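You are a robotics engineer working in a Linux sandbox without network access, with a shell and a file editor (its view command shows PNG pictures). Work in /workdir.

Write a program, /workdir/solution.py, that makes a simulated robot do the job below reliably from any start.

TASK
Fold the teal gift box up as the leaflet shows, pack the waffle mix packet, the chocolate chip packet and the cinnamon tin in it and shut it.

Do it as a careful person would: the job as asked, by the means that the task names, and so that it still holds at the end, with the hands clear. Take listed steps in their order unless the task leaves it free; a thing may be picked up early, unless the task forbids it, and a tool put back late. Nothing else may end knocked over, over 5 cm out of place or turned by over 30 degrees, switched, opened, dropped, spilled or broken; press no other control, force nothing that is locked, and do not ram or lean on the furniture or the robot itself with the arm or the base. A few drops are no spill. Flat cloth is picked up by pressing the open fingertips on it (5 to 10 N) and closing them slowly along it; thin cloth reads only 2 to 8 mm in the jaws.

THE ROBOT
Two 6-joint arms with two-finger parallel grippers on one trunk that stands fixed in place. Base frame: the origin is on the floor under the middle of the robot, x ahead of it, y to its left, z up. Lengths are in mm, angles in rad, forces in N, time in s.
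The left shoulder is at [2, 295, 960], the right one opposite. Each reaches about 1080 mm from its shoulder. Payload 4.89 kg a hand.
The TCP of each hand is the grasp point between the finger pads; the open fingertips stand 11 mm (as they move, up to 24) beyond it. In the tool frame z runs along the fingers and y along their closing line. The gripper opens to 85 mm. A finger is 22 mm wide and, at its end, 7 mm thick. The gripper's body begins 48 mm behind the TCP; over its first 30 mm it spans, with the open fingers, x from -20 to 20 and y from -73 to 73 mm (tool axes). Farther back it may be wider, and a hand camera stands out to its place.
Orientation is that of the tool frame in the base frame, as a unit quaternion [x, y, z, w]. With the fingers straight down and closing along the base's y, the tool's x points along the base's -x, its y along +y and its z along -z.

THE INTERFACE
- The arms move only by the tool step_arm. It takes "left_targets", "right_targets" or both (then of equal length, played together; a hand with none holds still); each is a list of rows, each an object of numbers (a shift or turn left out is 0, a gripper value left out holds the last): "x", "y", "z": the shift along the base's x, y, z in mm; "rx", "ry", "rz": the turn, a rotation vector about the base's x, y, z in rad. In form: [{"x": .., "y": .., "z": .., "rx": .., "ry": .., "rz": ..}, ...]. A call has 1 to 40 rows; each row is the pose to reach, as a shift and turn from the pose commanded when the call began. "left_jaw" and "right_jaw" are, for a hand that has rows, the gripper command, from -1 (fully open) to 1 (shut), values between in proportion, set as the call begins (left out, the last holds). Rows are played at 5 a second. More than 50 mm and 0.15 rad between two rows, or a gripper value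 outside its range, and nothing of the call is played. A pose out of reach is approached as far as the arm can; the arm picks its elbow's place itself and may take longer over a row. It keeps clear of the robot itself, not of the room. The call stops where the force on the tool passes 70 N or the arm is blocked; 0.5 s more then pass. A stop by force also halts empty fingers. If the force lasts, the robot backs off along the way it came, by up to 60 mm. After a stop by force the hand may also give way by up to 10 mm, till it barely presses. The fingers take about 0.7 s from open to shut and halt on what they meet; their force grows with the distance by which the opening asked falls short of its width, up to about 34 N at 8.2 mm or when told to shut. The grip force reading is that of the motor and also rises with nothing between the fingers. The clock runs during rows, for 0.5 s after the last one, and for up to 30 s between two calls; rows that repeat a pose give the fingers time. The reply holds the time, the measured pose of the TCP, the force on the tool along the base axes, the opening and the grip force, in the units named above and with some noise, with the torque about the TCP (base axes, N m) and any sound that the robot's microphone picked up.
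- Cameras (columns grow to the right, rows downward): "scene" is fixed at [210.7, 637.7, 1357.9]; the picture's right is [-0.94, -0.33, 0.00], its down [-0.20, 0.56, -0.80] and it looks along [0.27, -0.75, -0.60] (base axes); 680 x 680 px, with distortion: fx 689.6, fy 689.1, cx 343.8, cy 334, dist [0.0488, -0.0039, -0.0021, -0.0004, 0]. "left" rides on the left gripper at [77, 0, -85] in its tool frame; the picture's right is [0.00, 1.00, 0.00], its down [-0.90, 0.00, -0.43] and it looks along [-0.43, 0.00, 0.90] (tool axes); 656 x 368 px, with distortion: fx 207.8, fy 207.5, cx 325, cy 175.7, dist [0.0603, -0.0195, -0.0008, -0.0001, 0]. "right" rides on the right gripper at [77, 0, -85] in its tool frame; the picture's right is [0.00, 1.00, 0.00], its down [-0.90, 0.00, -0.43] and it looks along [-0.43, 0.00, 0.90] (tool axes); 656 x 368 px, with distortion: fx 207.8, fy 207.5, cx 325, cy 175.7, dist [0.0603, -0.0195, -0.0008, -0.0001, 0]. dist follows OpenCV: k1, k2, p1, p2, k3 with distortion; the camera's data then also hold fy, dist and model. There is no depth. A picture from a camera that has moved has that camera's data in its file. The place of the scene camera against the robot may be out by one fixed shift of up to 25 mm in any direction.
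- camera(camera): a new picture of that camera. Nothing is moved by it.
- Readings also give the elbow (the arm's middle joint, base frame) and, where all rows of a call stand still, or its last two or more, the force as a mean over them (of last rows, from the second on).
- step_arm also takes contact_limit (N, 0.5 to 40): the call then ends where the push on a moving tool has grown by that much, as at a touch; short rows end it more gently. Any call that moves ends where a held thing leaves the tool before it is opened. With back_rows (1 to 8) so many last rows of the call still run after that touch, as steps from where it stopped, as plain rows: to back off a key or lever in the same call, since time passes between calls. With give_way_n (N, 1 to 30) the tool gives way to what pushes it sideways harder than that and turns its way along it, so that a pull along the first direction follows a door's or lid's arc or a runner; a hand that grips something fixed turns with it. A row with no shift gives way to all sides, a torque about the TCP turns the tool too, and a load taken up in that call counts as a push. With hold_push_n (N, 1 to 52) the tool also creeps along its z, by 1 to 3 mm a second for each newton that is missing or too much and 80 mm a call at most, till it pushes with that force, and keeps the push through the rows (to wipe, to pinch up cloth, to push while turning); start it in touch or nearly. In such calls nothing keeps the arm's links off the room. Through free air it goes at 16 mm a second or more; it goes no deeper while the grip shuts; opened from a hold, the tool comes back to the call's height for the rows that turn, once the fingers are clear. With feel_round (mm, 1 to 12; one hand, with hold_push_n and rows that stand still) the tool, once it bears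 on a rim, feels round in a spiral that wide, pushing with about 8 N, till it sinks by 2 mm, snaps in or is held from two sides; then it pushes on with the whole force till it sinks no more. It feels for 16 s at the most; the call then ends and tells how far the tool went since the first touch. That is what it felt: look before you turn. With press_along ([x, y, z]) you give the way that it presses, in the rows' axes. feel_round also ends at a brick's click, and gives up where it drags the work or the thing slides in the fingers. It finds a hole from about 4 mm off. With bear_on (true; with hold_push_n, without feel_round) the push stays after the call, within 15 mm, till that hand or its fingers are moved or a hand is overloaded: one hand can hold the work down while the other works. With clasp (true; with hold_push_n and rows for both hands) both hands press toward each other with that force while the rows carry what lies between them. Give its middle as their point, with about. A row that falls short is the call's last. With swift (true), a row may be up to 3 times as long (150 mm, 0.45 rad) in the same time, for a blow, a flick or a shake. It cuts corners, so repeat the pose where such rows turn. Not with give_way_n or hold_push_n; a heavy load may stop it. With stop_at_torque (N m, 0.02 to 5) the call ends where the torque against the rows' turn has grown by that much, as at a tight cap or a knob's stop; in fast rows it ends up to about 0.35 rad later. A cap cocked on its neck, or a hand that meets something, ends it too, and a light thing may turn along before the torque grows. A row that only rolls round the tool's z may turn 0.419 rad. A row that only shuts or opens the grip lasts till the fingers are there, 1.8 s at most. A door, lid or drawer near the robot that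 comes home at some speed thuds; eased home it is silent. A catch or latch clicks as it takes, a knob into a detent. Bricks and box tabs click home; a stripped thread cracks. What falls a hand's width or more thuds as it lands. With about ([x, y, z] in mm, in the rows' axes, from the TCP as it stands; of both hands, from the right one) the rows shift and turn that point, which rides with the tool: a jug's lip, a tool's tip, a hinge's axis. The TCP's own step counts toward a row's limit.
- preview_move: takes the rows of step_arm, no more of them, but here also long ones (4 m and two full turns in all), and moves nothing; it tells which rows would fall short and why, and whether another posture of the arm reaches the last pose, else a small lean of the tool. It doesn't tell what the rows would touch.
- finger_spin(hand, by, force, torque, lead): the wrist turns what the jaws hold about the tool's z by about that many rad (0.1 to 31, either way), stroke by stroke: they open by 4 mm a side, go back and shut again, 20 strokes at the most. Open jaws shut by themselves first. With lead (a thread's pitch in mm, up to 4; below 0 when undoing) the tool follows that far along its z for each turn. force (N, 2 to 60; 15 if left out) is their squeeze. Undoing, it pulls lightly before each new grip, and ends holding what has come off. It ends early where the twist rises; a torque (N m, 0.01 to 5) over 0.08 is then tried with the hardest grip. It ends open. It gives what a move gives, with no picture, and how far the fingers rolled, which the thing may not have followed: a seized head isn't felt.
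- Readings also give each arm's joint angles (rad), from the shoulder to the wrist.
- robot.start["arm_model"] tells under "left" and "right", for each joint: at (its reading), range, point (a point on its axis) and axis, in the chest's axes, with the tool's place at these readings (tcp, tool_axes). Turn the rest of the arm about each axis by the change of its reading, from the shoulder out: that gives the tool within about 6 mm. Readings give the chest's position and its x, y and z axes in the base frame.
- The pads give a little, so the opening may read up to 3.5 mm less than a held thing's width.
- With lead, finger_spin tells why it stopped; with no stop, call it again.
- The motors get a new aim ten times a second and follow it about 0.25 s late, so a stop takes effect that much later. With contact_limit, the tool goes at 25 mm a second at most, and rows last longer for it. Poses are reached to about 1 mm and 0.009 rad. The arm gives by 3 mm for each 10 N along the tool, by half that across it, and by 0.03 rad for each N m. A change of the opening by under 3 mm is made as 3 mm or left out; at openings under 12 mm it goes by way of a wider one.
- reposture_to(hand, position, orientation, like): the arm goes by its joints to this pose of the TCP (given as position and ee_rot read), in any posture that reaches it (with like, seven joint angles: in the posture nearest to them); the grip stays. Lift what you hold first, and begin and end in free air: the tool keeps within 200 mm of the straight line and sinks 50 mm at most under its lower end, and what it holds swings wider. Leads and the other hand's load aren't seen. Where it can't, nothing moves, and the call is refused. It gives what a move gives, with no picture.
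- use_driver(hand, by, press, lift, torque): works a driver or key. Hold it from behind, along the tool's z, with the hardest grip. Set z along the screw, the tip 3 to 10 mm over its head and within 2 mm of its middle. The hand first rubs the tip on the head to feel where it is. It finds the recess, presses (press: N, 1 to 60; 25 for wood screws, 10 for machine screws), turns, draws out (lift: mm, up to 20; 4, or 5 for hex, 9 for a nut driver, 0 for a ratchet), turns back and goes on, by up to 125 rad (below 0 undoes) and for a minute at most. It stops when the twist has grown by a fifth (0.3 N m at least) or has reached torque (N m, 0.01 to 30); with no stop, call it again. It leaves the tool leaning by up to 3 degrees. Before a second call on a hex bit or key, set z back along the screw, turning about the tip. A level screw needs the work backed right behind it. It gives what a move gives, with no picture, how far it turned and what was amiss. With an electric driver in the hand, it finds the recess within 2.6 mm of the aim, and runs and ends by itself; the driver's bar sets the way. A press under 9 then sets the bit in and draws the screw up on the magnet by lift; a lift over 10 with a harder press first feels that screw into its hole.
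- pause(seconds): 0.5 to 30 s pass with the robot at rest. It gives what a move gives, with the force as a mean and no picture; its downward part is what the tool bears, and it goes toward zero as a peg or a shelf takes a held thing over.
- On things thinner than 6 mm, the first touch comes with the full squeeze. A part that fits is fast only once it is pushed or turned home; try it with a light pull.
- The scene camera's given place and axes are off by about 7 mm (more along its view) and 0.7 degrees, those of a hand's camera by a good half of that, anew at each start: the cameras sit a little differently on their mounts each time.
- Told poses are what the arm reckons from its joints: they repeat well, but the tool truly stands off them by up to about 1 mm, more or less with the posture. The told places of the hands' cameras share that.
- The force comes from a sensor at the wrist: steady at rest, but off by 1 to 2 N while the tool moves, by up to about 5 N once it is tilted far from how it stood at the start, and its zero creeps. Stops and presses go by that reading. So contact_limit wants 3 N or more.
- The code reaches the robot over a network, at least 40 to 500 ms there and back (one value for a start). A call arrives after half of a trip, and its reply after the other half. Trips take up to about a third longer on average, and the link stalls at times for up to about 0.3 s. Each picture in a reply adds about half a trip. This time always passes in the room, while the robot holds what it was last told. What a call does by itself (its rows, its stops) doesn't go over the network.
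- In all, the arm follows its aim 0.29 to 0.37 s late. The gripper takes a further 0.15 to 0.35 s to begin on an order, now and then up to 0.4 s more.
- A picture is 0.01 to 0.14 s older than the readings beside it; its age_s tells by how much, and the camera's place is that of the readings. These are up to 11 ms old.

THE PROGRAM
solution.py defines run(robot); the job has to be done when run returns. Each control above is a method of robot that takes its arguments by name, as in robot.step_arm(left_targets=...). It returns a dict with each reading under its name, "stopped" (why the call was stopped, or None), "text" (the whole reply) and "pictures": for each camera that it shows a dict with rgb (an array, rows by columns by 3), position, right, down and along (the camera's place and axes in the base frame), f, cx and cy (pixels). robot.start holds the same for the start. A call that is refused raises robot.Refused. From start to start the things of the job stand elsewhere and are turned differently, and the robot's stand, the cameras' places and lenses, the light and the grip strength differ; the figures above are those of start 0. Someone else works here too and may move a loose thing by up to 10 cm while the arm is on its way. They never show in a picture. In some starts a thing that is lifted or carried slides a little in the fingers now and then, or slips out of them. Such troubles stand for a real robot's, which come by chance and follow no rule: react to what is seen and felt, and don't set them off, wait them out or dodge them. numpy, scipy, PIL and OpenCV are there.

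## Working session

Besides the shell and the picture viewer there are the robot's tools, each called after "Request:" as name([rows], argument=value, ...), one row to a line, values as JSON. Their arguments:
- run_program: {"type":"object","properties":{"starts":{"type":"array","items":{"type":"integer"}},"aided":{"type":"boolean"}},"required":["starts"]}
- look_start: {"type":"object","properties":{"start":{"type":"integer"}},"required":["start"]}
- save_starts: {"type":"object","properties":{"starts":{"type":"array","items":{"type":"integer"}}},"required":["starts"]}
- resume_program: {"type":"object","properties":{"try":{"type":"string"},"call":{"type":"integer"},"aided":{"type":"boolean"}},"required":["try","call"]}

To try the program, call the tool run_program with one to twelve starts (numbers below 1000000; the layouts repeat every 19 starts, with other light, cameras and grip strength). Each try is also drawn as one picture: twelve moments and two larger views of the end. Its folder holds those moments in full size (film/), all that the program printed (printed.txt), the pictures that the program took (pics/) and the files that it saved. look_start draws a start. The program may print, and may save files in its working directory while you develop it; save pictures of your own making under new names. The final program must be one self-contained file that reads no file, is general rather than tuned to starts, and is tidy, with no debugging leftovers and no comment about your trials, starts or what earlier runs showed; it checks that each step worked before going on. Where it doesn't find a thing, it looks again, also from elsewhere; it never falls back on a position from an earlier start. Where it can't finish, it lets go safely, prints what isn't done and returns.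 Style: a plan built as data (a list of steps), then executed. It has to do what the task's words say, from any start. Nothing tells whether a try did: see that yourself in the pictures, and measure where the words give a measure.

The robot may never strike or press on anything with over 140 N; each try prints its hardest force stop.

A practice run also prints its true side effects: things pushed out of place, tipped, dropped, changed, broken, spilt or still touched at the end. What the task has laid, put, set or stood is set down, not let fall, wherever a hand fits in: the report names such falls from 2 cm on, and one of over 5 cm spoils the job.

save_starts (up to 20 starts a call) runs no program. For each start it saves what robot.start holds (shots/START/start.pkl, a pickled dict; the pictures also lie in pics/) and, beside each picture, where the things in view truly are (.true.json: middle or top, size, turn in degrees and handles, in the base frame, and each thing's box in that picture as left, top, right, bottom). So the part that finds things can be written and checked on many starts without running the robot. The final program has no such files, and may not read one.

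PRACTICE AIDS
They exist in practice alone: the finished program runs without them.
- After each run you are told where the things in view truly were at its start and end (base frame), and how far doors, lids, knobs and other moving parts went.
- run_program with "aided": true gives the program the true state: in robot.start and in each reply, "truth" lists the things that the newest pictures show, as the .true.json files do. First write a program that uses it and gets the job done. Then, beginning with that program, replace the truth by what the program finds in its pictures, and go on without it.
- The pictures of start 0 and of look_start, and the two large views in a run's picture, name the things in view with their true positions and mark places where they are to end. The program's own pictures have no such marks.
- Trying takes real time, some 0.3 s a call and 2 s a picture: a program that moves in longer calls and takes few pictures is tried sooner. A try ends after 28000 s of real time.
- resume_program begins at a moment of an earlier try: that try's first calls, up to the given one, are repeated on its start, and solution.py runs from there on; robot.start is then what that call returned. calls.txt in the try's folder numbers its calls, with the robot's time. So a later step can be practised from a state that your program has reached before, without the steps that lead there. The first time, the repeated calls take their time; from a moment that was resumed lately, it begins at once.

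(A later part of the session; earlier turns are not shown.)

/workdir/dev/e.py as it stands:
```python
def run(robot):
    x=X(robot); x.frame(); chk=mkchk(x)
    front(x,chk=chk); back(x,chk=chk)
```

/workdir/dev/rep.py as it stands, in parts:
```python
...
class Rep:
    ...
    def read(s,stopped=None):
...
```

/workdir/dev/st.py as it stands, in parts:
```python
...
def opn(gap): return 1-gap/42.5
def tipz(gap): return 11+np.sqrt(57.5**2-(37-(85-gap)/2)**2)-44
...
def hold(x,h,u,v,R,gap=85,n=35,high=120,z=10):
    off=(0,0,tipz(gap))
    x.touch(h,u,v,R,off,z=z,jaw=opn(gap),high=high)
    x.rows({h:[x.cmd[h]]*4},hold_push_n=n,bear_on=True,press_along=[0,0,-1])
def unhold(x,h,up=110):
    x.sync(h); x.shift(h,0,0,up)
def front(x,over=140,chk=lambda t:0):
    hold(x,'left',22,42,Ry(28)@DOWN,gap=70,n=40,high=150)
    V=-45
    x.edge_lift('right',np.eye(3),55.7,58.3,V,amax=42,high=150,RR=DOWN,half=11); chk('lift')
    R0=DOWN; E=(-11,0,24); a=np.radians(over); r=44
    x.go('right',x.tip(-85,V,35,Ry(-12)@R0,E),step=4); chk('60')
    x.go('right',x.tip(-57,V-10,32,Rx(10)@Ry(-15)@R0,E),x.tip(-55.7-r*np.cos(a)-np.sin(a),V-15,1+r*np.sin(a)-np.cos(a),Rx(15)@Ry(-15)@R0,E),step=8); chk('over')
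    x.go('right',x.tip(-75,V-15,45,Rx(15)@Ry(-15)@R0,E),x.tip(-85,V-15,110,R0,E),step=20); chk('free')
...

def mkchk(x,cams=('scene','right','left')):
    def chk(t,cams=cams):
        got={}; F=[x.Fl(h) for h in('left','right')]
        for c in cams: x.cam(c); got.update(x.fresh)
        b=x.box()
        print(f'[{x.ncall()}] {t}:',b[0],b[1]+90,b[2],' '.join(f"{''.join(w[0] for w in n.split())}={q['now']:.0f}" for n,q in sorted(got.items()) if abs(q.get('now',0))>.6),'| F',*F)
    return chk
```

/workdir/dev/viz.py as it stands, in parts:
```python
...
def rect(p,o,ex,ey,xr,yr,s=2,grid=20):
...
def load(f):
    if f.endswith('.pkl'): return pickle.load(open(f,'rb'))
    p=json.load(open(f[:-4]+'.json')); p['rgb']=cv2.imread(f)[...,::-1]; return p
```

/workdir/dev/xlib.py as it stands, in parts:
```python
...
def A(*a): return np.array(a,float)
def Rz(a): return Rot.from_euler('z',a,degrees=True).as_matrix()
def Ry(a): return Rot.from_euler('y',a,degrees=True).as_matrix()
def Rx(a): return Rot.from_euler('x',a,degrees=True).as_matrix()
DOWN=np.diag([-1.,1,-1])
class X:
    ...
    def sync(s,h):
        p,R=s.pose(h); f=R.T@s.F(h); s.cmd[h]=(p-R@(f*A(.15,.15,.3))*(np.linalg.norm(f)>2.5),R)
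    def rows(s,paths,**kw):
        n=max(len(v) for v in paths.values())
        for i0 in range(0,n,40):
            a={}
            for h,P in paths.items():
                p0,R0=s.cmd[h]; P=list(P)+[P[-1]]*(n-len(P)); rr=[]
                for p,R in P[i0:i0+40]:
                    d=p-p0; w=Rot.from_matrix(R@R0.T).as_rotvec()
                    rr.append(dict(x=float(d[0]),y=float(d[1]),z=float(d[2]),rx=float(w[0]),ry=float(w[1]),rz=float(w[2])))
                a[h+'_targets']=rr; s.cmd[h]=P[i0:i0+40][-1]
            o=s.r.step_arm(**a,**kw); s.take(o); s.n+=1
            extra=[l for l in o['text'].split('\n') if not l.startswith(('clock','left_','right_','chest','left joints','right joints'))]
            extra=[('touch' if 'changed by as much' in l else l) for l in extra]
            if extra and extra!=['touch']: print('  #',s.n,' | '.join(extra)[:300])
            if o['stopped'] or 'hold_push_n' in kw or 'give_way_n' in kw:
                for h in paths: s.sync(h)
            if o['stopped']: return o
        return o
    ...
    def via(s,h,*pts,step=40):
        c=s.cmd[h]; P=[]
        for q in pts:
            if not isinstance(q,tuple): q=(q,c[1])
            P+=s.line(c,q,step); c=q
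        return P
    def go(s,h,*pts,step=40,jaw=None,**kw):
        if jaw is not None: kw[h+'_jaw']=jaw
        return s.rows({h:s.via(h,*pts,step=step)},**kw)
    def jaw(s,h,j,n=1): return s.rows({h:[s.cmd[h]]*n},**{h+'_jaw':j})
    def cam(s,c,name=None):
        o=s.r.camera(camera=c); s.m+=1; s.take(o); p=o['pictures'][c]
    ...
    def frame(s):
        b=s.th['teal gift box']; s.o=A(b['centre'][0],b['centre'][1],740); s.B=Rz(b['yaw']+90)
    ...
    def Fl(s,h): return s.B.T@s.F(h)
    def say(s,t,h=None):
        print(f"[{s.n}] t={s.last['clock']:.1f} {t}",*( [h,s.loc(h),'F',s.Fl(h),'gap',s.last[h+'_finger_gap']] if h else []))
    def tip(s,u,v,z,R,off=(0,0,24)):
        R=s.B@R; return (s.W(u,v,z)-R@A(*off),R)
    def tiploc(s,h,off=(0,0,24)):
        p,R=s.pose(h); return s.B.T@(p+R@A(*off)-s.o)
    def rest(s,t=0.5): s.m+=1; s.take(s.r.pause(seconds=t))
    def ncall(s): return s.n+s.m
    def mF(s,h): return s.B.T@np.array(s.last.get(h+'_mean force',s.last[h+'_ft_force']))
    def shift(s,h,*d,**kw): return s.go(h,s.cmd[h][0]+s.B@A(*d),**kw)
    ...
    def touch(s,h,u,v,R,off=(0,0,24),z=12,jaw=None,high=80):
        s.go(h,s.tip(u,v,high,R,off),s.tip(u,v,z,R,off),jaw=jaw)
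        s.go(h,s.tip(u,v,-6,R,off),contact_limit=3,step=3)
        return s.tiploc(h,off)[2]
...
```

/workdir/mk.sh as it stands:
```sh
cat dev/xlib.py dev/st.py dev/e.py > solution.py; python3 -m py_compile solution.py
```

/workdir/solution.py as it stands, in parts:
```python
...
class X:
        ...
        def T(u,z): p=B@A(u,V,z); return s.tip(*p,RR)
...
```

Request:
run_program(starts=[7], aided=true)

```text
start 7: the program ran to its end; ended at 119 s after 75 calls; force stops 0; side effects: gift is still touched; picture: runs/012_start7/film.png
truly, at the start (base frame, mm): teal gift box middle [446.0, -109.0, 741.0], turned -84.0 degrees; waffle mix packet middle [603.0, 83.0, 749.0], turned -179.0 degrees; teal gift box inside top [450.0, -108.0, 742.0], turned -84.0 degrees; chocolate chip packet middle [519.0, -370.0, 748.0], turned -9.0 degrees; cinnamon tin middle [675.0, -299.0, 748.0], turned 156.0 degrees; teal gift box left back ear middle [517.0, 12.0, 741.0], turned to 0.0 degrees (shut 90.0, open 0.0); teal gift box left lid wing middle [605.0, 13.0, 741.0], turned to 0.0 degrees (shut 90.0, open 0.0); teal gift box back wall middle [531.0, -100.0, 741.0], turned to -0.0 degrees (shut 90.0, open 0.0); teal gift box lid middle [614.0, -91.0, 741.0], turned to -0.0 degrees (shut 90.0, open 0.0); teal gift box left outer wall middle [433.0, 11.0, 741.0], turned to -0.0 degrees (shut 90.0, open 0.0); teal gift box left wall top middle [430.0, 42.0, 741.0], turned to 0.0 degrees (shut 90.0, open 0.0); teal gift box left inner wall middle [427.0, 72.0, 741.0], turned to 0.0 degrees (shut 90.0, open 0.0); teal gift box tuck flap middle [694.0, -82.0, 741.0], turned to -0.0 degrees (shut 90.0, open 0.0); teal gift box right inner wall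 middle [465.0, -290.0, 741.0], turned to 0.0 degrees (shut 90.0, open 0.0); teal gift box right lid wing middle [627.0, -194.0, 741.0], turned to 0.0 degrees (shut 90.0, open 0.0); teal gift box right back ear middle [541.0, -212.0, 741.0], turned to 0.0 degrees (shut 90.0, open 0.0)
truly, at the end (base frame, mm): teal gift box middle [448.0, -109.0, 741.0], turned -84.0 degrees; waffle mix packet middle [603.0, 83.0, 749.0], turned -179.0 degrees; teal gift box inside top [452.0, -109.0, 742.0], turned -84.0 degrees; chocolate chip packet middle [519.0, -370.0, 748.0], turned -9.0 degrees; cinnamon tin middle [675.0, -299.0, 748.0], turned 156.0 degrees; teal gift box front wall middle [364.0, -119.0, 741.0], turned to 0.2 degrees (shut 90.0, open 0.0); teal gift box left outer wall middle [434.0, 10.0, 741.0], turned to 0.0 degrees (shut 90.0, open 0.0); teal gift box left front ear middle [352.0, -6.0, 741.0], turned to -0.0 degrees (shut 90.0, open 0.0); teal gift box back wall middle [532.0, -100.0, 741.0], turned to -0.0 degrees (shut 90.0, open 0.0); teal gift box left wall top middle [431.0, 41.0, 741.0], turned to -0.0 degrees (shut 90.0, open 0.0); teal gift box left back ear middle [518.0, 13.0, 741.0], turned to 0.1 degrees (shut 90.0, open 0.0); teal gift box left inner wall middle [427.0, 72.0, 741.0], turned to -0.0 degrees (shut 90.0, open 0.0); teal gift box right outer wall middle [461.0, -228.0, 741.0], turned to 0.0 degrees (shut 90.0, open 0.0); teal gift box right front ear middle [378.0, -231.0, 741.0], turned to -0.0 degrees (shut 90.0, open 0.0); teal gift box right back ear middle [543.0, -212.0, 741.0], turned to 0.0 degrees (shut 90.0, open 0.0); teal gift box right wall top middle [465.0, -260.0, 741.0], turned to -0.0 degrees (shut 90.0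, open 0.0)
truly, parts that move: teal gift box left back ear turns from 90 (shut) to 0 (open) degrees: 0 at the start, 0 to 0.1 on the way, 0.1 at the end; teal gift box left lid wing turns from 90 (shut) to 0 (open) degrees: 0 at the start, 0 to 0.2 on the way, 0.2 at the end; teal gift box back wall turns from 90 (shut) to 0 (open) degrees: -0 at the start, -0 to -0 on the way, -0 at the end; teal gift box lid turns from 90 (shut) to 0 (open) degrees: -0 at the start, -0 to -0 on the way, 0 at the end; teal gift box left outer wall turns from 90 (shut) to 0 (open) degrees: -0 at the start, -0 to -0 on the way, 0 at the end; teal gift box left wall top turns from 90 (shut) to 0 (open) degrees: 0 at the start, 0 to 0 on the way, -0 at the end; teal gift box left inner wall turns from 90 (shut) to 0 (open) degrees: 0 at the start, 0 to 0 on the way, -0 at the end; teal gift box tuck flap turns from 90 (shut) to 0 (open) degrees: -0 at the start, -0 to 0.1 on the way, 0.1 at the end
[10] t=21.3 edge 4.2 z0 -0.4 f 7.7 k 2 right [-123.5  -45.8   23.5] F [-7.3 -0.9  4.5] gap 0.0
[15] lift: [ 2.  -0.2  1. ] 7.0 0  | F [-7.1  0.8 40. ] [ 0.7 -0.6  0. ]
[19] 60: [ 2.  -0.2  1. ] 7.0 0  | F [-6.9  0.9 40.4] [ 0.9 -0.5  0.4]
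[23] over: [ 2.  -0.2  1. ] 7.0 0  | F [-6.8  0.9 39.9] [ 1.   0.1 -0.1]
[27] free: [ 2.  -0.2  1. ] 7.0 0  | F [-6.8  0.6 39.8] [ 0.9 -0.1  0.6]
  # 15 stopped in row 3 (left hand): the held thing left the tool; the commanded pose is now the measured one
  # 19 right hand out of reach, approached as far as the arm can: row 25 (row 25: joint 6 at its end (1 is at the shoulder); short by 9.0 mm and 0.087 rad)
[29] t=78.7 edge 24.5 z0 111.6 f 0.2 k 5 right [ 176.5 -113.1  253. ] F [ 0.6 -0.8  0.4] gap 0.0
[47] wing: [ 2.  -0.2  1. ] 6.0 0  | F [-4.   5.7 35.2] [0.7 0.1 1. ]
[53] scoop: [ 2.  -0.2  1. ] 6.0 0  | F [-4.1  5.6 35.3] [1.1 0.5 0.8]
[58] grip: [ 2.  -0.2  1. ] 6.0 0  | F [-4.   5.6 35.3] [1.8 0.8 1.2]
  # 36 stopped in row 3 (left hand): the held thing left the tool; the commanded pose is now the measured one
  # 40 right hand out of reach, approached as far as the arm can: row 23 (row 23: the arm would meet the robot's body; short by 7.0 mm and 0.0 rad)
[66] over: [ 2.  -0.2  1. ] 6.0 0  | F [-3.   4.6 39.5] [3.1 1.9 2. ]
[70] rest: [ 2.  -0.2  1. ] 6.0 0  | F [-2.9  4.4 39.7] [2.4 1.4 1.8]
[75] free: [ 2.  -0.2  1. ] 6.0 0  | F [-2.9  4.1 39.3] [2.7 1.5 1.3]
```

```bash
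cd /workdir
python3 - <<'EOF'
import sys; sys.path.insert(0,'dev')
from viz import *
from scipy.spatial.transform import Rotation as Rot
ims=[]
for k in range(3):
    p=load(f'runs/002_start2/g{k}.pkl'); r=p['readings']
    for h in('left','right'):
        P=np.array(r[h+'_position']); R=Rot.from_quat(r[h+'_ee_rot']).as_matrix()
        if np.linalg.norm(P-np.array(p['position']))<130: continue
        d=R.T@(np.array(p['position'])-P); print(k,h,d,r[h+'_finger_gap'])
        if abs(d[0])>abs(d[1]): ims.append(rect(p,P+R[:,0]*11*np.sign(d[0]),R[:,1],R[:,2],(-40,40),(-50,30),s=5,grid=10))
        else: ims.append(rect(p,P,R[:,0],R[:,2],(-40,40),(-50,30),s=5,grid=10))
cv2.imwrite('tmp/v.png',cv2.convertScaleAbs(np.hstack(ims),alpha=1.8))
EOF
```

```text
0 left [  -0.8112932  -229.46306543  -79.85902209] 0.0
1 left [-229.82763146    0.5373778   -79.61351044] 0.0
2 left [-229.22272306    0.47703099  -79.31277119] 85.3
```

View /workdir/tmp/v.png

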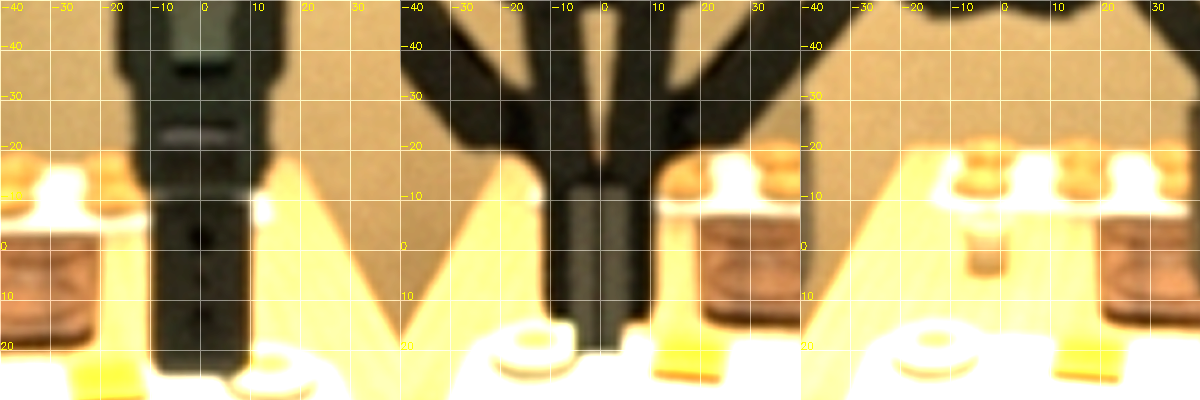

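```bash
cd /workdir; python3 - <<'EOF'
s=open('dev/xlib.py').read()
s=s.replace("""    def go(s,h,*pts,step=40,jaw=None,**kw):
        if jaw is not None: kw[h+'_jaw']=jaw
        return s.rows({h:s.via(h,*pts,step=step)},**kw)""","""    def go(s,h,*pts,step=40,jaw=None,**kw):
        if jaw is not None: kw[h+'_jaw']=jaw
        P=s.via(h,*pts,step=step); o=s.rows({h:P},**kw)
        if o['stopped'] and 'left the tool' in o['text']: o=s.rows({h:s.via(h,P[-1],step=step)},**kw)
        return o""")
s=s.replace("if extra and extra!=['touch']: print('  #',s.n,' | '.join(extra)[:300])","if extra and extra!=['touch']: print('  #',s.ncall(),' | '.join(extra)[:220])")
open('dev/xlib.py','w').write(s)
s=open('dev/st.py').read()
a=s.index("def front("); b=s.index("def mkchk(")
s=s[:a]+'''def find_edge(x,h,B,hinge,L,V,RR,N=7,high=130):
    """flap lies toward -x of B; RR in B frame. returns (shift along x, z0)"""
    def T(u,z): return x.tip(*(B@A(u,V,z)),B@RR)
    u=-hinge-L-7; p=B@A(u-7,V,0)
    z0=x.touch(h,p[0],p[1],B@RR,jaw=1,high=high)
    x.go(h,T(u-7,z0+.2),T(u-4,z0+.2),step=2); x.rest(); f0=(B.T@x.mF(h))[0]
    x.go(h,T(u+8,z0+.2),contact_limit=4,step=1)
    u0=(B.T@x.tiploc(h))[0]+1.5
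    for k in range(6):
        x.rows({h:[T(u0,z0+.2)]*3}); f=f0-(B.T@x.mF(h))[0]
        if f>N-1: break
        u0+=min(2,(N-f)/3+.3)
    print(f'  edge {u0-u:.1f} meas {(B.T@x.tiploc(h))[0]-u:.1f} z0 {z0:.1f} f {f:.1f} k {k}',x.mF(h))
    return u0-u,z0
def swing(x,h,B,hinge,L,V,RR,du,z0,a0,a1,r1=44,side=0):
    E=np.append(RR.T[:2,0]*7,24); P=[]
    for a in np.linspace(a0,a1,int(abs(a1-a0)/4)+1):
        r=np.interp(a,[40,60,80,100],[L,L-4,L-10,r1]); lean=np.interp(a,[15,45,90,130],[0,25,25,10]); t=np.radians(a)
        d=du*np.interp(a,[40,70],[1,0]); k=np.interp(a,[50,100],[0,1])
        P.append(x.tip(*(B@A(-hinge+d-r*np.cos(t)-k*np.sin(t),V,z0+r*np.sin(t)+k*(1-np.cos(t)))),B@Rx(side*k)@Ry(-lean)@RR,E))
    x.rows({h:P})
def front(x,over=140,chk=lambda t:0):
    hold(x,'left',22,42,DOWN,gap=70,n=40,high=150)
    a=(x,'right',np.eye(3),55.7,58.3,-55,Rz(90)@DOWN); a+=find_edge(*a)
    swing(*a,0,44); chk('lift',('right',))
    swing(*a,44,80,side=22); chk('80',('right',))
    swing(*a,80,over,side=22); chk('over')
    x.go('right',x.tip(-80,-55,45,Rx(22)@Ry(-15)@a[6]),x.tip(-90,-55,110,a[6]),step=20); chk('free',('right',))
def back(x,over=140,lid=78,chk=lambda t:0):
    unhold(x,'left',120)
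    hold(x,'left',170,25,Rz(-90)@DOWN,gap=70,n=35)
    a=(x,'right',Rz(90),82.4,49.1,-184,Rz(-90)@DOWN); a+=find_edge(*a)
    swing(*a,0,75); chk('wing',('right',))
    w=62; RG=Rx(90-w)@Ry(30)@DOWN; g=54; d=25; G=(0,0,24)
    p=A(178,-82.4-d*np.cos(np.radians(w)),1+d*np.sin(np.radians(w)))
    x.shift('right',0,-40,15); x.go('right',x.tip(*(p-RG[:,2]*50),RG,G),jaw=opn(g)); chk('wing free',('right',))
    x.go('right',x.tip(*p,RG,G),step=10); x.jaw('right',1); chk('grip',('right',)); x.say('','right')
    unhold(x,'left',120)
    hold(x,'left',-25,42,DOWN,gap=70,n=40)
    def pose(b,l):
        H=A(55.7,0,1)+Ry(-b)@A(58.2,0,0)
        return x.tip(*(H+Ry(-l)@(p-A(113.9,0,1))),Ry(-l)@RG,G)
    x.rows({'right':[pose(b,b) for b in np.linspace(0,60,13)]}); chk('60')
    x.rows({'right':[pose(b,l) for b,l in zip(np.linspace(60,over,17),np.r_[np.linspace(60,lid-8,17)])]}); chk('over')
    x.rows({'right':[pose(b,l) for b,l in zip(np.linspace(over,82,8),np.linspace(lid-8,lid-25,8))]}); chk('rest')
    x.jaw('right',opn(40))
    P,R=x.cmd['right']; x.go('right',P-R[:,2]*60); chk('free')
'''+s[b:]
s=s.replace("    def chk(t,cams=cams):","    def chk(t,cams=cams):").replace("chk=lambda t:0","chk=lambda *t:0")
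s=s.replace("x.sync(h); x.shift(h,0,0,up)","x.sync(h); x.shift(h,0,0,up,jaw=-1)")
open('dev/st.py','w').write(s)
EOF
sh mk.sh
```

```text
(no output)
```

Request:
run_program(starts=[7], aided=true)

```text
start 7: the program ran to its end; ended at 104 s after 65 calls; force stops 1, the hardest at 70 N; side effects: gift is still touched; picture: runs/013_start7/film.png
truly, at the start (base frame, mm): teal gift box middle [446.0, -109.0, 741.0], turned -84.0 degrees; waffle mix packet middle [603.0, 83.0, 749.0], turned -179.0 degrees; teal gift box inside top [450.0, -108.0, 742.0], turned -84.0 degrees; chocolate chip packet middle [519.0, -370.0, 748.0], turned -9.0 degrees; cinnamon tin middle [675.0, -299.0, 748.0], turned 156.0 degrees; teal gift box left back ear middle [517.0, 12.0, 741.0], turned to 0.0 degrees (shut 90.0, open 0.0); teal gift box left lid wing middle [605.0, 13.0, 741.0], turned to 0.0 degrees (shut 90.0, open 0.0); teal gift box back wall middle [531.0, -100.0, 741.0], turned to -0.0 degrees (shut 90.0, open 0.0); teal gift box lid middle [614.0, -91.0, 741.0], turned to -0.0 degrees (shut 90.0, open 0.0); teal gift box left outer wall middle [433.0, 11.0, 741.0], turned to -0.0 degrees (shut 90.0, open 0.0); teal gift box left wall top middle [430.0, 42.0, 741.0], turned to 0.0 degrees (shut 90.0, open 0.0); teal gift box left inner wall middle [427.0, 72.0, 741.0], turned to 0.0 degrees (shut 90.0, open 0.0); teal gift box tuck flap middle [694.0, -82.0, 741.0], turned to -0.0 degrees (shut 90.0, open 0.0); teal gift box right inner wall middle [465.0, -290.0, 741.0], turned to 0.0 degrees (shut 90.0, open 0.0); teal gift box right lid wing middle [627.0, -194.0, 741.0], turned to 0.0 degrees (shut 90.0, open 0.0); teal gift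 box right back ear middle [541.0, -212.0, 741.0], turned to 0.0 degrees (shut 90.0, open 0.0)
truly, at the end (base frame, mm): teal gift box middle [448.0, -108.0, 741.0], turned -84.0 degrees; waffle mix packet middle [603.0, 83.0, 749.0], turned -179.0 degrees; teal gift box inside top [452.0, -108.0, 742.0], turned -84.0 degrees; chocolate chip packet middle [519.0, -370.0, 748.0], turned -9.0 degrees; cinnamon tin middle [675.0, -299.0, 748.0], turned 156.0 degrees; teal gift box front wall middle [364.0, -118.0, 741.0], turned to 0.0 degrees (shut 90.0, open 0.0); teal gift box left outer wall middle [435.0, 11.0, 741.0], turned to 0.2 degrees (shut 90.0, open 0.0); teal gift box left front ear middle [353.0, -5.0, 741.0], turned to 0.4 degrees (shut 90.0, open 0.0); teal gift box back wall middle [519.0, -101.0, 766.0], turned to 59.9 degrees (shut 90.0, open 0.0); teal gift box left wall top middle [432.0, 42.0, 741.0], turned to -0.0 degrees (shut 90.0, open 0.0); teal gift box left back ear middle [506.0, 11.0, 765.0], turned to -0.0 degrees (shut 90.0, open 0.0); teal gift box right lid wing middle [585.0, -194.0, 832.0], turned to 36.6 degrees (shut 90.0, open 0.0); teal gift box left inner wall middle [429.0, 73.0, 741.0], turned to -0.0 degrees (shut 90.0, open 0.0); teal gift box right outer wall middle [461.0, -228.0, 741.0], turned to 0.0 degrees (shut 90.0, open 0.0); teal gift box right front ear middle [378.0, -230.0, 741.0], turned to 0.0 degrees (shut 90.0, open 0.0); teal gift box right back ear middle [530.0, -213.0, 765.0], turned to 0.0 degrees (shut 90.0, open 0.0)
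truly, parts that move: teal gift box left back ear turns from 90 (shut) to 0 (open) degrees: 0 at the start, 0 to 0.1 on the way, -0 at the end; teal gift box left lid wing turns from 90 (shut) to 0 (open) degrees: 0 at the start, 0 to 0.2 on the way, 0.2 at the end; teal gift box back wall turns from 90 (shut) to 0 (open) degrees: -0 at the start, -0.1 to 134.7 on the way, 59.9 at the end; teal gift box lid turns from 90 (shut) to 0 (open) degrees: -0 at the start, -63.6 to 0.1 on the way, -29 at the end; teal gift box left outer wall turns from 90 (shut) to 0 (open) degrees: -0 at the start, -0 to 0.2 on the way, 0.2 at the end; teal gift box left wall top turns from 90 (shut) to 0 (open) degrees: 0 at the start, 0 to 0 on the way, -0 at the end; teal gift box left inner wall turns from 90 (shut) to 0 (open) degrees: 0 at the start, 0 to 0 on the way, -0 at the end; teal gift box tuck flap turns from 90 (shut) to 0 (open) degrees: -0 at the start, -0 to 0.2 on the way, 0.2 at the end
 N
  # 11 stops so far: 1, the hardest at 70 N
  # 12 stops so far: 1, the hardest at 70 N
  # 13 stops so far: 1, the hardest at 70 N
  # 14 stops so far: 1, the hardest at 70 N
  edge 20.7 meas 17.6 z0 -0.1 f -0.3 k 5 [ 0.6 -1.  -0.3]
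  # 15 stops so far: 1, the hardest at 70 N
[16] lift: [0. 0. 1.] 6.0 0  | F [-0.5  0.9  5.1] [ 1.3 -0.  -0.3]
  # 17 stops so far: 1, the hardest at 70 N
[18] 80: [0. 0. 1.] 6.0 0  | F [-0.7  1.   5.3] [0.8 0.8 0.5]
  # 19 stops so far: 1, the hardest at 70 N
[22] over: [0. 0. 1.] 6.0 0  | F [-0.7  1.   4.7] [ 1.2 -0.1  0.4]
  # 23 stops so far: 1, the hardest at 70 N
[24] free: [0. 0. 1.] 6.0 0  | F [-0.3  1.   4.9] [ 0.5  0.1 -0.9]
  # 25 stops so far: 1, the hardest at 70 N
  # 26 stops so far: 1, the hardest at 70 N
  # 27 stops so far: 1, the hardest at 70 N | touch
  # 28 stops so far: 1, the hardest at 70 N
  # 29 stops so far: 1, the hardest at 70 N
  # 30 stops so far: 1, the hardest at 70 N | touch
  # 31 stops so far: 1, the hardest at 70 N
  # 33 stops so far: 1, the hardest at 70 N | touch
  # 34 stops so far: 1, the hardest at 70 N
  # 35 stops so far: 1, the hardest at 70 N
  # 36 stops so far: 1, the hardest at 70 N
  edge 4.1 meas 1.3 z0 -0.6 f 7.4 k 2 [-0.3 -8.2 -0. ]
  # 37 stops so far: 1, the hardest at 70 N
[38] wing: [0. 0. 1.] 6.0 0 rlw=76 | F [-3.3  5.9 35.6] [-0.5 -3.7  9.5]
  # 39 stops so far: 1, the hardest at 70 N
  # 40 stops so far: 1, the hardest at 70 N
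[41] wing free: [0. 0. 1.] 6.0 0 rlw=36 | F [-3.3  5.4 35.9] [ 0.4 -0.1  1.7]
  # 42 stops so far: 1, the hardest at 70 N
  # 43 stops so far: 1, the hardest at 70 N
[44] grip: [0. 0. 1.] 6.0 0 rlw=62 | F [-3.3  6.1 35.9] [-1.6 -3.7  2.2]
[33] t=79.0  right [ 189.9 -104.7   41.9] F [-1.6 -3.7  2.2] gap 2.0
  # 45 stops so far: 1, the hardest at 70 N
  # 46 stops so far: 1, the hardest at 70 N
  # 47 stops so far: 1, the hardest at 70 N | touch
  # 48 stops so far: 1, the hardest at 70 N
  # 49 stops so far: 1, the hardest at 70 N
[52] 60: [2.1 0.8 1. ] 6.0 0 bw=61 l=-1 rlw=62 | F [-6.3  3.4 39. ] [ 1.5  1.1 -5.2]
  # 53 stops so far: 1, the hardest at 70 N
[56] over: [ 1.  -0.1  1. ] 5.0 0 bw=135 l=-64 rlw=62 | F [-4.6  1.5 35.6] [ 7.3 -4.7  6.4]
  # 57 stops so far: 1, the hardest at 70 N
[60] rest: [2.1 0.8 1. ] 6.0 0 bw=84 l=-31 rlw=62 | F [-4.5  3.4 37.9] [-0.3 -1.9 -5. ]
  # 61 stops so far: 1, the hardest at 70 N
  # 62 stops so far: 1, the hardest at 70 N
[65] free: [2.1 0.8 1. ] 6.0 0 bw=60 rlw=37 | F [-2.3  3.9 38. ] [1.7 0.1 0.4]
```

```bash
cd /workdir; head -12 runs/013_start7/printed.txt; head -14 runs/013_start7/calls.txt | cut -c1-260
```

```text
  # 5 stops so far: 1, the hardest at 70 N | stopped in row 6 (right hand): the force on the tool passed its limit at 70 N (the readings are from after the stop); the commanded pose is now the measured one
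  # 6 stops so far: 1, the hardest at 70 N
  # 8 stops so far: 1, the hardest at 70 N
  # 9 stops so far: 1, the hardest at 70 N
  # 10 stops so far: 1, the hardest at 70 N
  # 11 stops so far: 1, the hardest at 70 N
  # 12 stops so far: 1, the hardest at 70 N
  # 13 stops so far: 1, the hardest at 70 N
  # 14 stops so far: 1, the hardest at 70 N
  edge 20.7 meas 17.6 z0 -0.1 f -0.3 k 5 [ 0.6 -1.  -0.3]
  # 15 stops so far: 1, the hardest at 70 N
[16] lift: [0. 0. 1.] 6.0 0  | F [-0.5  0.9  5.1] [ 1.3 -0.  -0.3]
1 2.6 s step_arm
2 4.4 s step_arm
3 6.0 s step_arm
4 10.1 s step_arm
5 12.1 s step_arm
6 13.9 s step_arm
7 15.2 s pause
8 18.7 s step_arm
9 20.2 s step_arm
10 21.6 s step_arm
11 23.1 s step_arm
12 24.5 s step_arm
13 26.0 s step_arm
14 27.4 s step_arm
```

View /workdir/runs/013_start7/film.png

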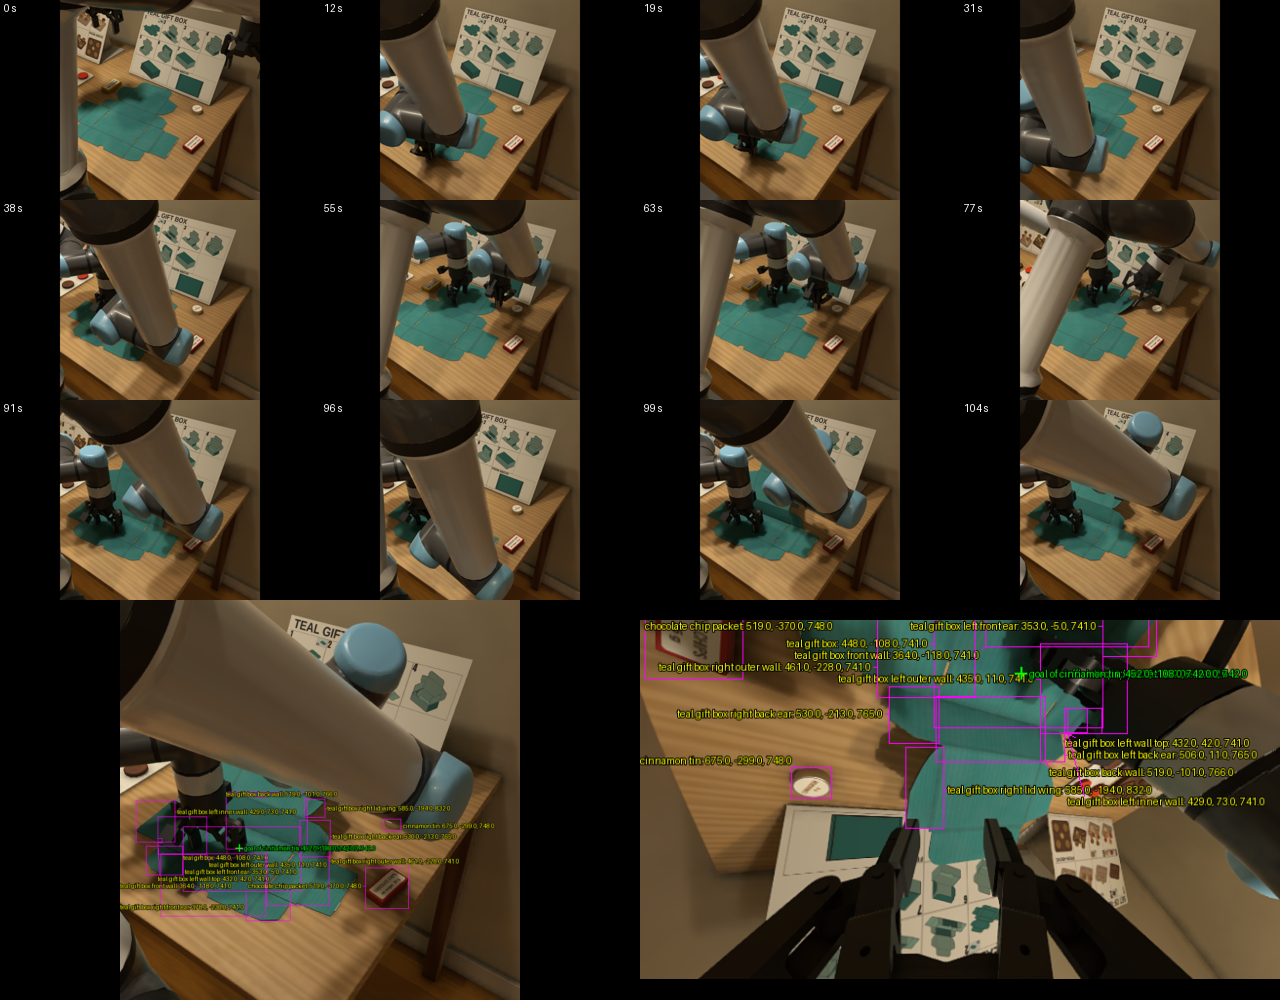

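View /workdir/runs/013_start7/film/01_12s.png

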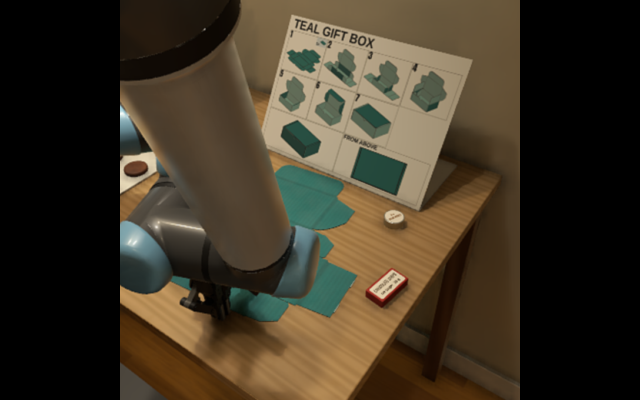

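```bash
cd /workdir; python3 - <<'EOF'
s=open('dev/xlib.py').read()
s=s.replace("('clock','left_','right_','chest','left joints','right joints')","('clock','left_','right_','chest','left joints','right joints','stops so far')")
open('dev/xlib.py','w').write(s)
EOF
cat > dev/e.py <<'EOF'
def run(robot):
    x=X(robot); x.o=A(446,-109,740); x.B=Rz(6)
    R=Rz(90)@DOWN; h='right'
    def st(t): print(t,x.tiploc(h),x.Fl(h),np.array(x.last['right_ft_torque']),'L',x.tiploc('left',(0,0,tipz(70))),x.Fl('left'),x.last['stopped'])
    st('start'); print(x.last['right_joint angles'],x.last['left_joint angles'])
    for z in (9,6,4,2,1,0,-1,-2):
        x.go(h,x.tip(-128,-55,z,R)); st(z)
    for k,step in enumerate((3,3,3,3,3,3,2,2,2,1,1,1)):
        x.go(h,x.tip(-128,-55+k,8+k*.37,R)); x.sync(h)
        x.go(h,x.tip(-128,-55+k,-6,R),contact_limit=3,step=step); st(f'touch{step}')
        x.rest(); st('   rest')
EOF
sh mk.sh
```

```text
(no output)
```

Request:
resume_program(try="runs/013_start7", call=4)

```text
start 7: the program ran to its end; ended at 75 s after 44 calls; force stops 0; side effects: gift is still touched; picture: runs/014_start7/film.png
truly, at the start (base frame, mm): teal gift box middle [446.0, -109.0, 741.0], turned -84.0 degrees; waffle mix packet middle [603.0, 83.0, 749.0], turned -179.0 degrees; teal gift box inside top [450.0, -108.0, 742.0], turned -84.0 degrees; chocolate chip packet middle [519.0, -370.0, 748.0], turned -9.0 degrees; cinnamon tin middle [675.0, -299.0, 748.0], turned 156.0 degrees; teal gift box left back ear middle [517.0, 12.0, 741.0], turned to 0.0 degrees (shut 90.0, open 0.0); teal gift box left lid wing middle [605.0, 13.0, 741.0], turned to 0.0 degrees (shut 90.0, open 0.0); teal gift box back wall middle [531.0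, -100.0, 741.0], turned to -0.0 degrees (shut 90.0, open 0.0); teal gift box lid middle [614.0, -91.0, 741.0], turned to -0.0 degrees (shut 90.0, open 0.0); teal gift box left outer wall middle [433.0, 11.0, 741.0], turned to -0.0 degrees (shut 90.0, open 0.0); teal gift box left wall top middle [430.0, 42.0, 741.0], turned to 0.0 degrees (shut 90.0, open 0.0); teal gift box left inner wall middle [427.0, 72.0, 741.0], turned to 0.0 degrees (shut 90.0, open 0.0); teal gift box tuck flap middle [694.0, -82.0, 741.0], turned to -0.0 degrees (shut 90.0, open 0.0); teal gift box right inner wall middle [465.0, -290.0, 741.0], turned to 0.0 degrees (shut 90.0, open 0.0); teal gift box right lid wing middle [627.0, -194.0, 741.0], turned to 0.0 degrees (shut 90.0, open 0.0); teal gift box right back ear middle [541.0, -212.0, 741.0], turned to 0.0 degrees (shut 90.0, open 0.0)
truly, at the end (base frame, mm): teal gift box middle [447.0, -109.0, 741.0], turned -84.0 degrees; waffle mix packet middle [603.0, 83.0, 749.0], turned -179.0 degrees; teal gift box inside top [451.0, -109.0, 742.0], turned -84.0 degrees; chocolate chip packet middle [519.0, -370.0, 748.0], turned -9.0 degrees; cinnamon tin middle [675.0, -299.0, 748.0], turned 156.0 degrees; teal gift box front wall middle [363.0, -118.0, 741.0], turned to 0.0 degrees (shut 90.0, open 0.0); teal gift box back wall middle [532.0, -100.0, 741.0], turned to 0.0 degrees (shut 90.0, open 0.0); teal gift box left outer wall middle [435.0, 10.0, 741.0], turned to 0.0 degrees (shut 90.0, open 0.0); teal gift box right front ear middle [376.0, -230.0, 741.0], turned to -0.0 degrees (shut 90.0, open 0.0); teal gift box left back ear middle [518.0, 12.0, 741.0], turned to 0.0 degrees (shut 90.0, open 0.0); teal gift box left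 wall top middle [431.0, 41.0, 741.0], turned to -0.0 degrees (shut 90.0, open 0.0); teal gift box left front ear middle [352.0, -5.0, 741.0], turned to 0.0 degrees (shut 90.0, open 0.0); teal gift box left inner wall middle [428.0, 72.0, 741.0], turned to -0.0 degrees (shut 90.0, open 0.0); teal gift box right outer wall middle [460.0, -229.0, 741.0], turned to 0.0 degrees (shut 90.0, open 0.0); teal gift box lid middle [615.0, -92.0, 741.0], turned to -0.0 degrees (shut 90.0, open 0.0); teal gift box left lid wing middle [606.0, 12.0, 741.0], turned to 0.0 degrees (shut 90.0, open 0.0)
truly, parts that move: teal gift box left back ear turns from 90 (shut) to 0 (open) degrees: 0 at the start, 0 to 0 on the way, 0 at the end; teal gift box left lid wing turns from 90 (shut) to 0 (open) degrees: 0 at the start, 0 to 0 on the way, 0 at the end; teal gift box back wall turns from 90 (shut) to 0 (open) degrees: -0 at the start, -0 to -0 on the way, 0 at the end; teal gift box lid turns from 90 (shut) to 0 (open) degrees: -0 at the start, -0 to -0 on the way, -0 at the end; teal gift box left outer wall turns from 90 (shut) to 0 (open) degrees: -0 at the start, -0 to -0 on the way, 0 at the end; teal gift box left wall top turns from 90 (shut) to 0 (open) degrees: 0 at the start, 0 to 0 on the way, -0 at the end; teal gift box left inner wall turns from 90 (shut) to 0 (open) degrees: 0 at the start, 0 to 0 on the way, -0 at the end; teal gift box tuck flap turns from 90 (shut) to 0 (open) degrees: -0 at the start, -0 to -0 on the way, -0 at the end
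  0. ] [0.1 0.2 0. ] L [22.2 40.8 -0.9] [-6.5  4.1 39.3] stopped in row 6 (right hand): the force on the tool changed by as much as was asked; the commanded pose now lies on the row's line, as far along as the tool got
   rest [-127.5  -50.    -0.2] [ 1.2 -0.5  0.1] [0.1 0.2 0. ] L [22.2 41.1 -0.8] [-6.5  4.  39.5] None
touch2 [-127.3  -49.    -0.2] [ 0.7 -0.8 -0.2] [0.1 0.1 0. ] L [22.2 41.2 -0.9] [-6.4  4.3 39.4] stopped in row 8 (right hand): the force on the tool changed by as much as was asked; the commanded pose now lies on the row's line, as far along as the tool got
   rest [-127.3  -49.1    0. ] [ 0.5 -0.5 -0.1] [0.1 0.1 0. ] L [22.2 41.2 -0.8] [-6.6  3.9 39.7] None
touch2 [-127.8  -47.3   -0.5] [1.2 0.2 0.4] [-0.   0.2  0. ] L [22.3 41.2 -0.9] [-6.2  4.3 39.5] stopped in row 8 (right hand): the force on the tool changed by as much as was asked; the commanded pose now lies on the row's line, as far along as the tool got
   rest [-127.8  -47.3   -0.2] [1.3 0.2 0.5] [-0.   0.2  0. ] L [22.3 41.1 -0.8] [-6.3  4.  39.4] None
touch2 [-128.5  -46.8   -0.3] [ 1.2 -0.1  0.5] [0.  0.2 0. ] L [22.3 41.1 -0.9] [-5.8  4.1 39.4] stopped in row 9 (right hand): the force on the tool changed by as much as was asked; the commanded pose now lies on the row's line, as far along as the tool got
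   rest [-128.4  -46.9   -0.1] [ 1.3 -0.1  0.3] [-0.   0.2  0. ] L [22.4 41.1 -0.8] [-6.   4.1 39.3] None
touch1 [-127.8  -45.9   -0.1] [ 1.2 -0.4  0.9] [0.1 0.2 0. ] L [22.4 41.1 -0.8] [-5.9  4.1 39.3] stopped in row 15 (right hand): the force on the tool changed by as much as was asked; the commanded pose now lies on the row's line, as far along as the tool got
   rest [-127.7  -45.9    0. ] [ 1.1 -0.6  0.9] [0.1 0.2 0. ] L [22.5 41.1 -0.8] [-5.8  4.1 39.3] None
touch1 [-128.6  -45.1   -0.1] [ 1.3 -0.2  0.6] [0.  0.2 0. ] L [22.5 41.1 -0.9] [-5.6  4.  39.4] stopped in row 14 (right hand): the force on the tool changed by as much as was asked; the commanded pose now lies on the row's line, as far along as the tool got
   rest [-128.5  -45.1    0.1] [ 1.3 -0.1  0.7] [0.  0.2 0. ] L [22.5 41.1 -0.9] [-5.6  4.1 39.5] None
touch1 [-127.9  -43.6   -0.3] [1.5 0.1 0.3] [-0.   0.2  0. ] L [22.6 41.1 -0.9] [-5.2  4.1 38.9] stopped in row 15 (right hand): the force on the tool changed by as much as was asked; the commanded pose now lies on the row's line, as far along as the tool got
   rest [-127.9  -43.6   -0.2] [ 1.3 -0.1  0.4] [0.  0.2 0. ] L [22.6 41.1 -0.9] [-5.4  4.3 39.1] None
```

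```bash
cd /workdir; cut -c1-150 runs/014_start7/printed.txt | head -26
```

```text
start [-128.6  -54.6   12.8] [ 0.5  1.  -0.3] [-0.1  0.1  0. ] L [21.8 40.9 -0.9] [-8.6  4.1 40.1] None
[0.363, 0.182, 0.0, 2.548, 2.728, 1.574, -1.316] [0.668, 0.665, 0.0, 1.763, 2.424, 1.58, 0.768]
9 [-127.6  -55.4    8.4] [0.9 0.  0.1] [-0.   0.1  0. ] L [21.8 40.9 -0.8] [-8.2  4.1 40.1] None
6 [-127.7  -55.6    5.6] [1.2 0.1 1. ] [-0.   0.2  0. ] L [21.8 40.9 -0.9] [-8.   4.1 40. ] None
4 [-128.1  -55.4    3.8] [ 1.  -0.4  0.6] [0.  0.1 0. ] L [21.8 40.9 -0.8] [-8.2  4.3 39.9] None
2 [-127.6  -55.7    1.7] [ 0.6 -0.3 -0.1] [0.  0.1 0. ] L [21.8 40.9 -0.9] [-8.1  4.1 39.8] None
1 [-128.2  -55.4    0.7] [ 0.7 -0.6  0.5] [0.1 0.1 0. ] L [21.9 40.9 -0.8] [-7.9  4.3 39.7] None
0 [-127.7  -55.3   -0.4] [ 0.7 -0.8  1.2] [0.1 0.2 0. ] L [21.9 40.9 -0.8] [-7.6  4.3 39.6] None
-1 [-127.7  -55.3   -0.4] [ 0.6 -0.9  1. ] [0.1 0.1 0. ] L [21.9 40.9 -0.8] [-8.   4.3 39.5] None
-2 [-127.8  -55.3   -0.4] [ 1.4 -1.7  5.1] [0.1 0.1 0. ] L [21.9 40.9 -0.8] [-7.7  4.1 39.8] None
touch3 [-128.6  -54.4   -0.3] [ 0.5 -0.8  0.3] [ 0.1  0.1 -0. ] L [22.  40.9 -0.9] [-7.5  4.2 39.5] stopped in row 5 (right hand): the force on the to
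   rest [-128.6  -54.4   -0.1] [ 0.6 -0.6  0.2] [0.1 0.1 0. ] L [22.  40.9 -0.8] [-7.4  4.2 39.7] None
touch3 [-127.8  -54.7   -0.2] [ 1.2 -0.5  0.1] [0.1 0.2 0. ] L [22.  40.9 -0.8] [-7.5  4.3 39.8] stopped in row 5 (right hand): the force on the tool 
   rest [-127.6  -54.7    0. ] [ 1.4 -0.5  0. ] [0.1 0.2 0. ] L [22.  40.9 -0.8] [-7.3  4.3 39.7] None
touch3 [-127.9  -52.8   -0.3] [ 0.3 -0.5 -0.3] [0.1 0.1 0. ] L [22.  40.9 -0.8] [-7.3  4.2 39.4] stopped in row 5 (right hand): the force on the tool 
   rest [-126.8  -52.9   -0.1] [ 0.3 -0.4 -0.5] [0.1 0.1 0. ] L [22.  40.8 -0.8] [-7.2  4.2 39.7] None
touch3 [-128.4  -52.1   -0.4] [0.4 0.3 0.9] [-0.   0.1  0. ] L [22.1 40.8 -0.9] [-6.9  4.1 39.5] stopped in row 6 (right hand): the force on the tool 
   rest [-128.3  -52.2   -0.1] [0.3 0.2 0.8] [-0.  0.  0.] L [22.1 40.7 -0.8] [-7.   4.3 39.5] None
touch3 [-127.5  -50.5   -0.2] [ 0.3 -0.1 -0.4] [0.  0.1 0. ] L [22.2 40.8 -0.8] [-6.6  4.3 39.7] stopped in row 6 (right hand): the force on the tool 
   rest [-127.4  -51.     0.1] [ 0.4 -0.1 -0.4] [0.  0.1 0. ] L [22.2 40.8 -0.8] [-7.   4.3 39.5] None
touch3 [-127.5  -50.1   -0.4] [ 1.3 -0.5  0. ] [0.1 0.2 0. ] L [22.2 40.8 -0.9] [-6.5  4.1 39.3] stopped in row 6 (right hand): the force on the tool 
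   rest [-127.5  -50.    -0.2] [ 1.2 -0.5  0.1] [0.1 0.2 0. ] L [22.2 41.1 -0.8] [-6.5  4.  39.5] None
touch2 [-127.3  -49.    -0.2] [ 0.7 -0.8 -0.2] [0.1 0.1 0. ] L [22.2 41.2 -0.9] [-6.4  4.3 39.4] stopped in row 8 (right hand): the force on the tool 
   rest [-127.3  -49.1    0. ] [ 0.5 -0.5 -0.1] [0.1 0.1 0. ] L [22.2 41.2 -0.8] [-6.6  3.9 39.7] None
touch2 [-127.8  -47.3   -0.5] [1.2 0.2 0.4] [-0.   0.2  0. ] L [22.3 41.2 -0.9] [-6.2  4.3 39.5] stopped in row 8 (right hand): the force on the tool 
   rest [-127.8  -47.3   -0.2] [1.3 0.2 0.5] [-0.   0.2  0. ] L [22.3 41.1 -0.8] [-6.3  4.  39.4] None
```

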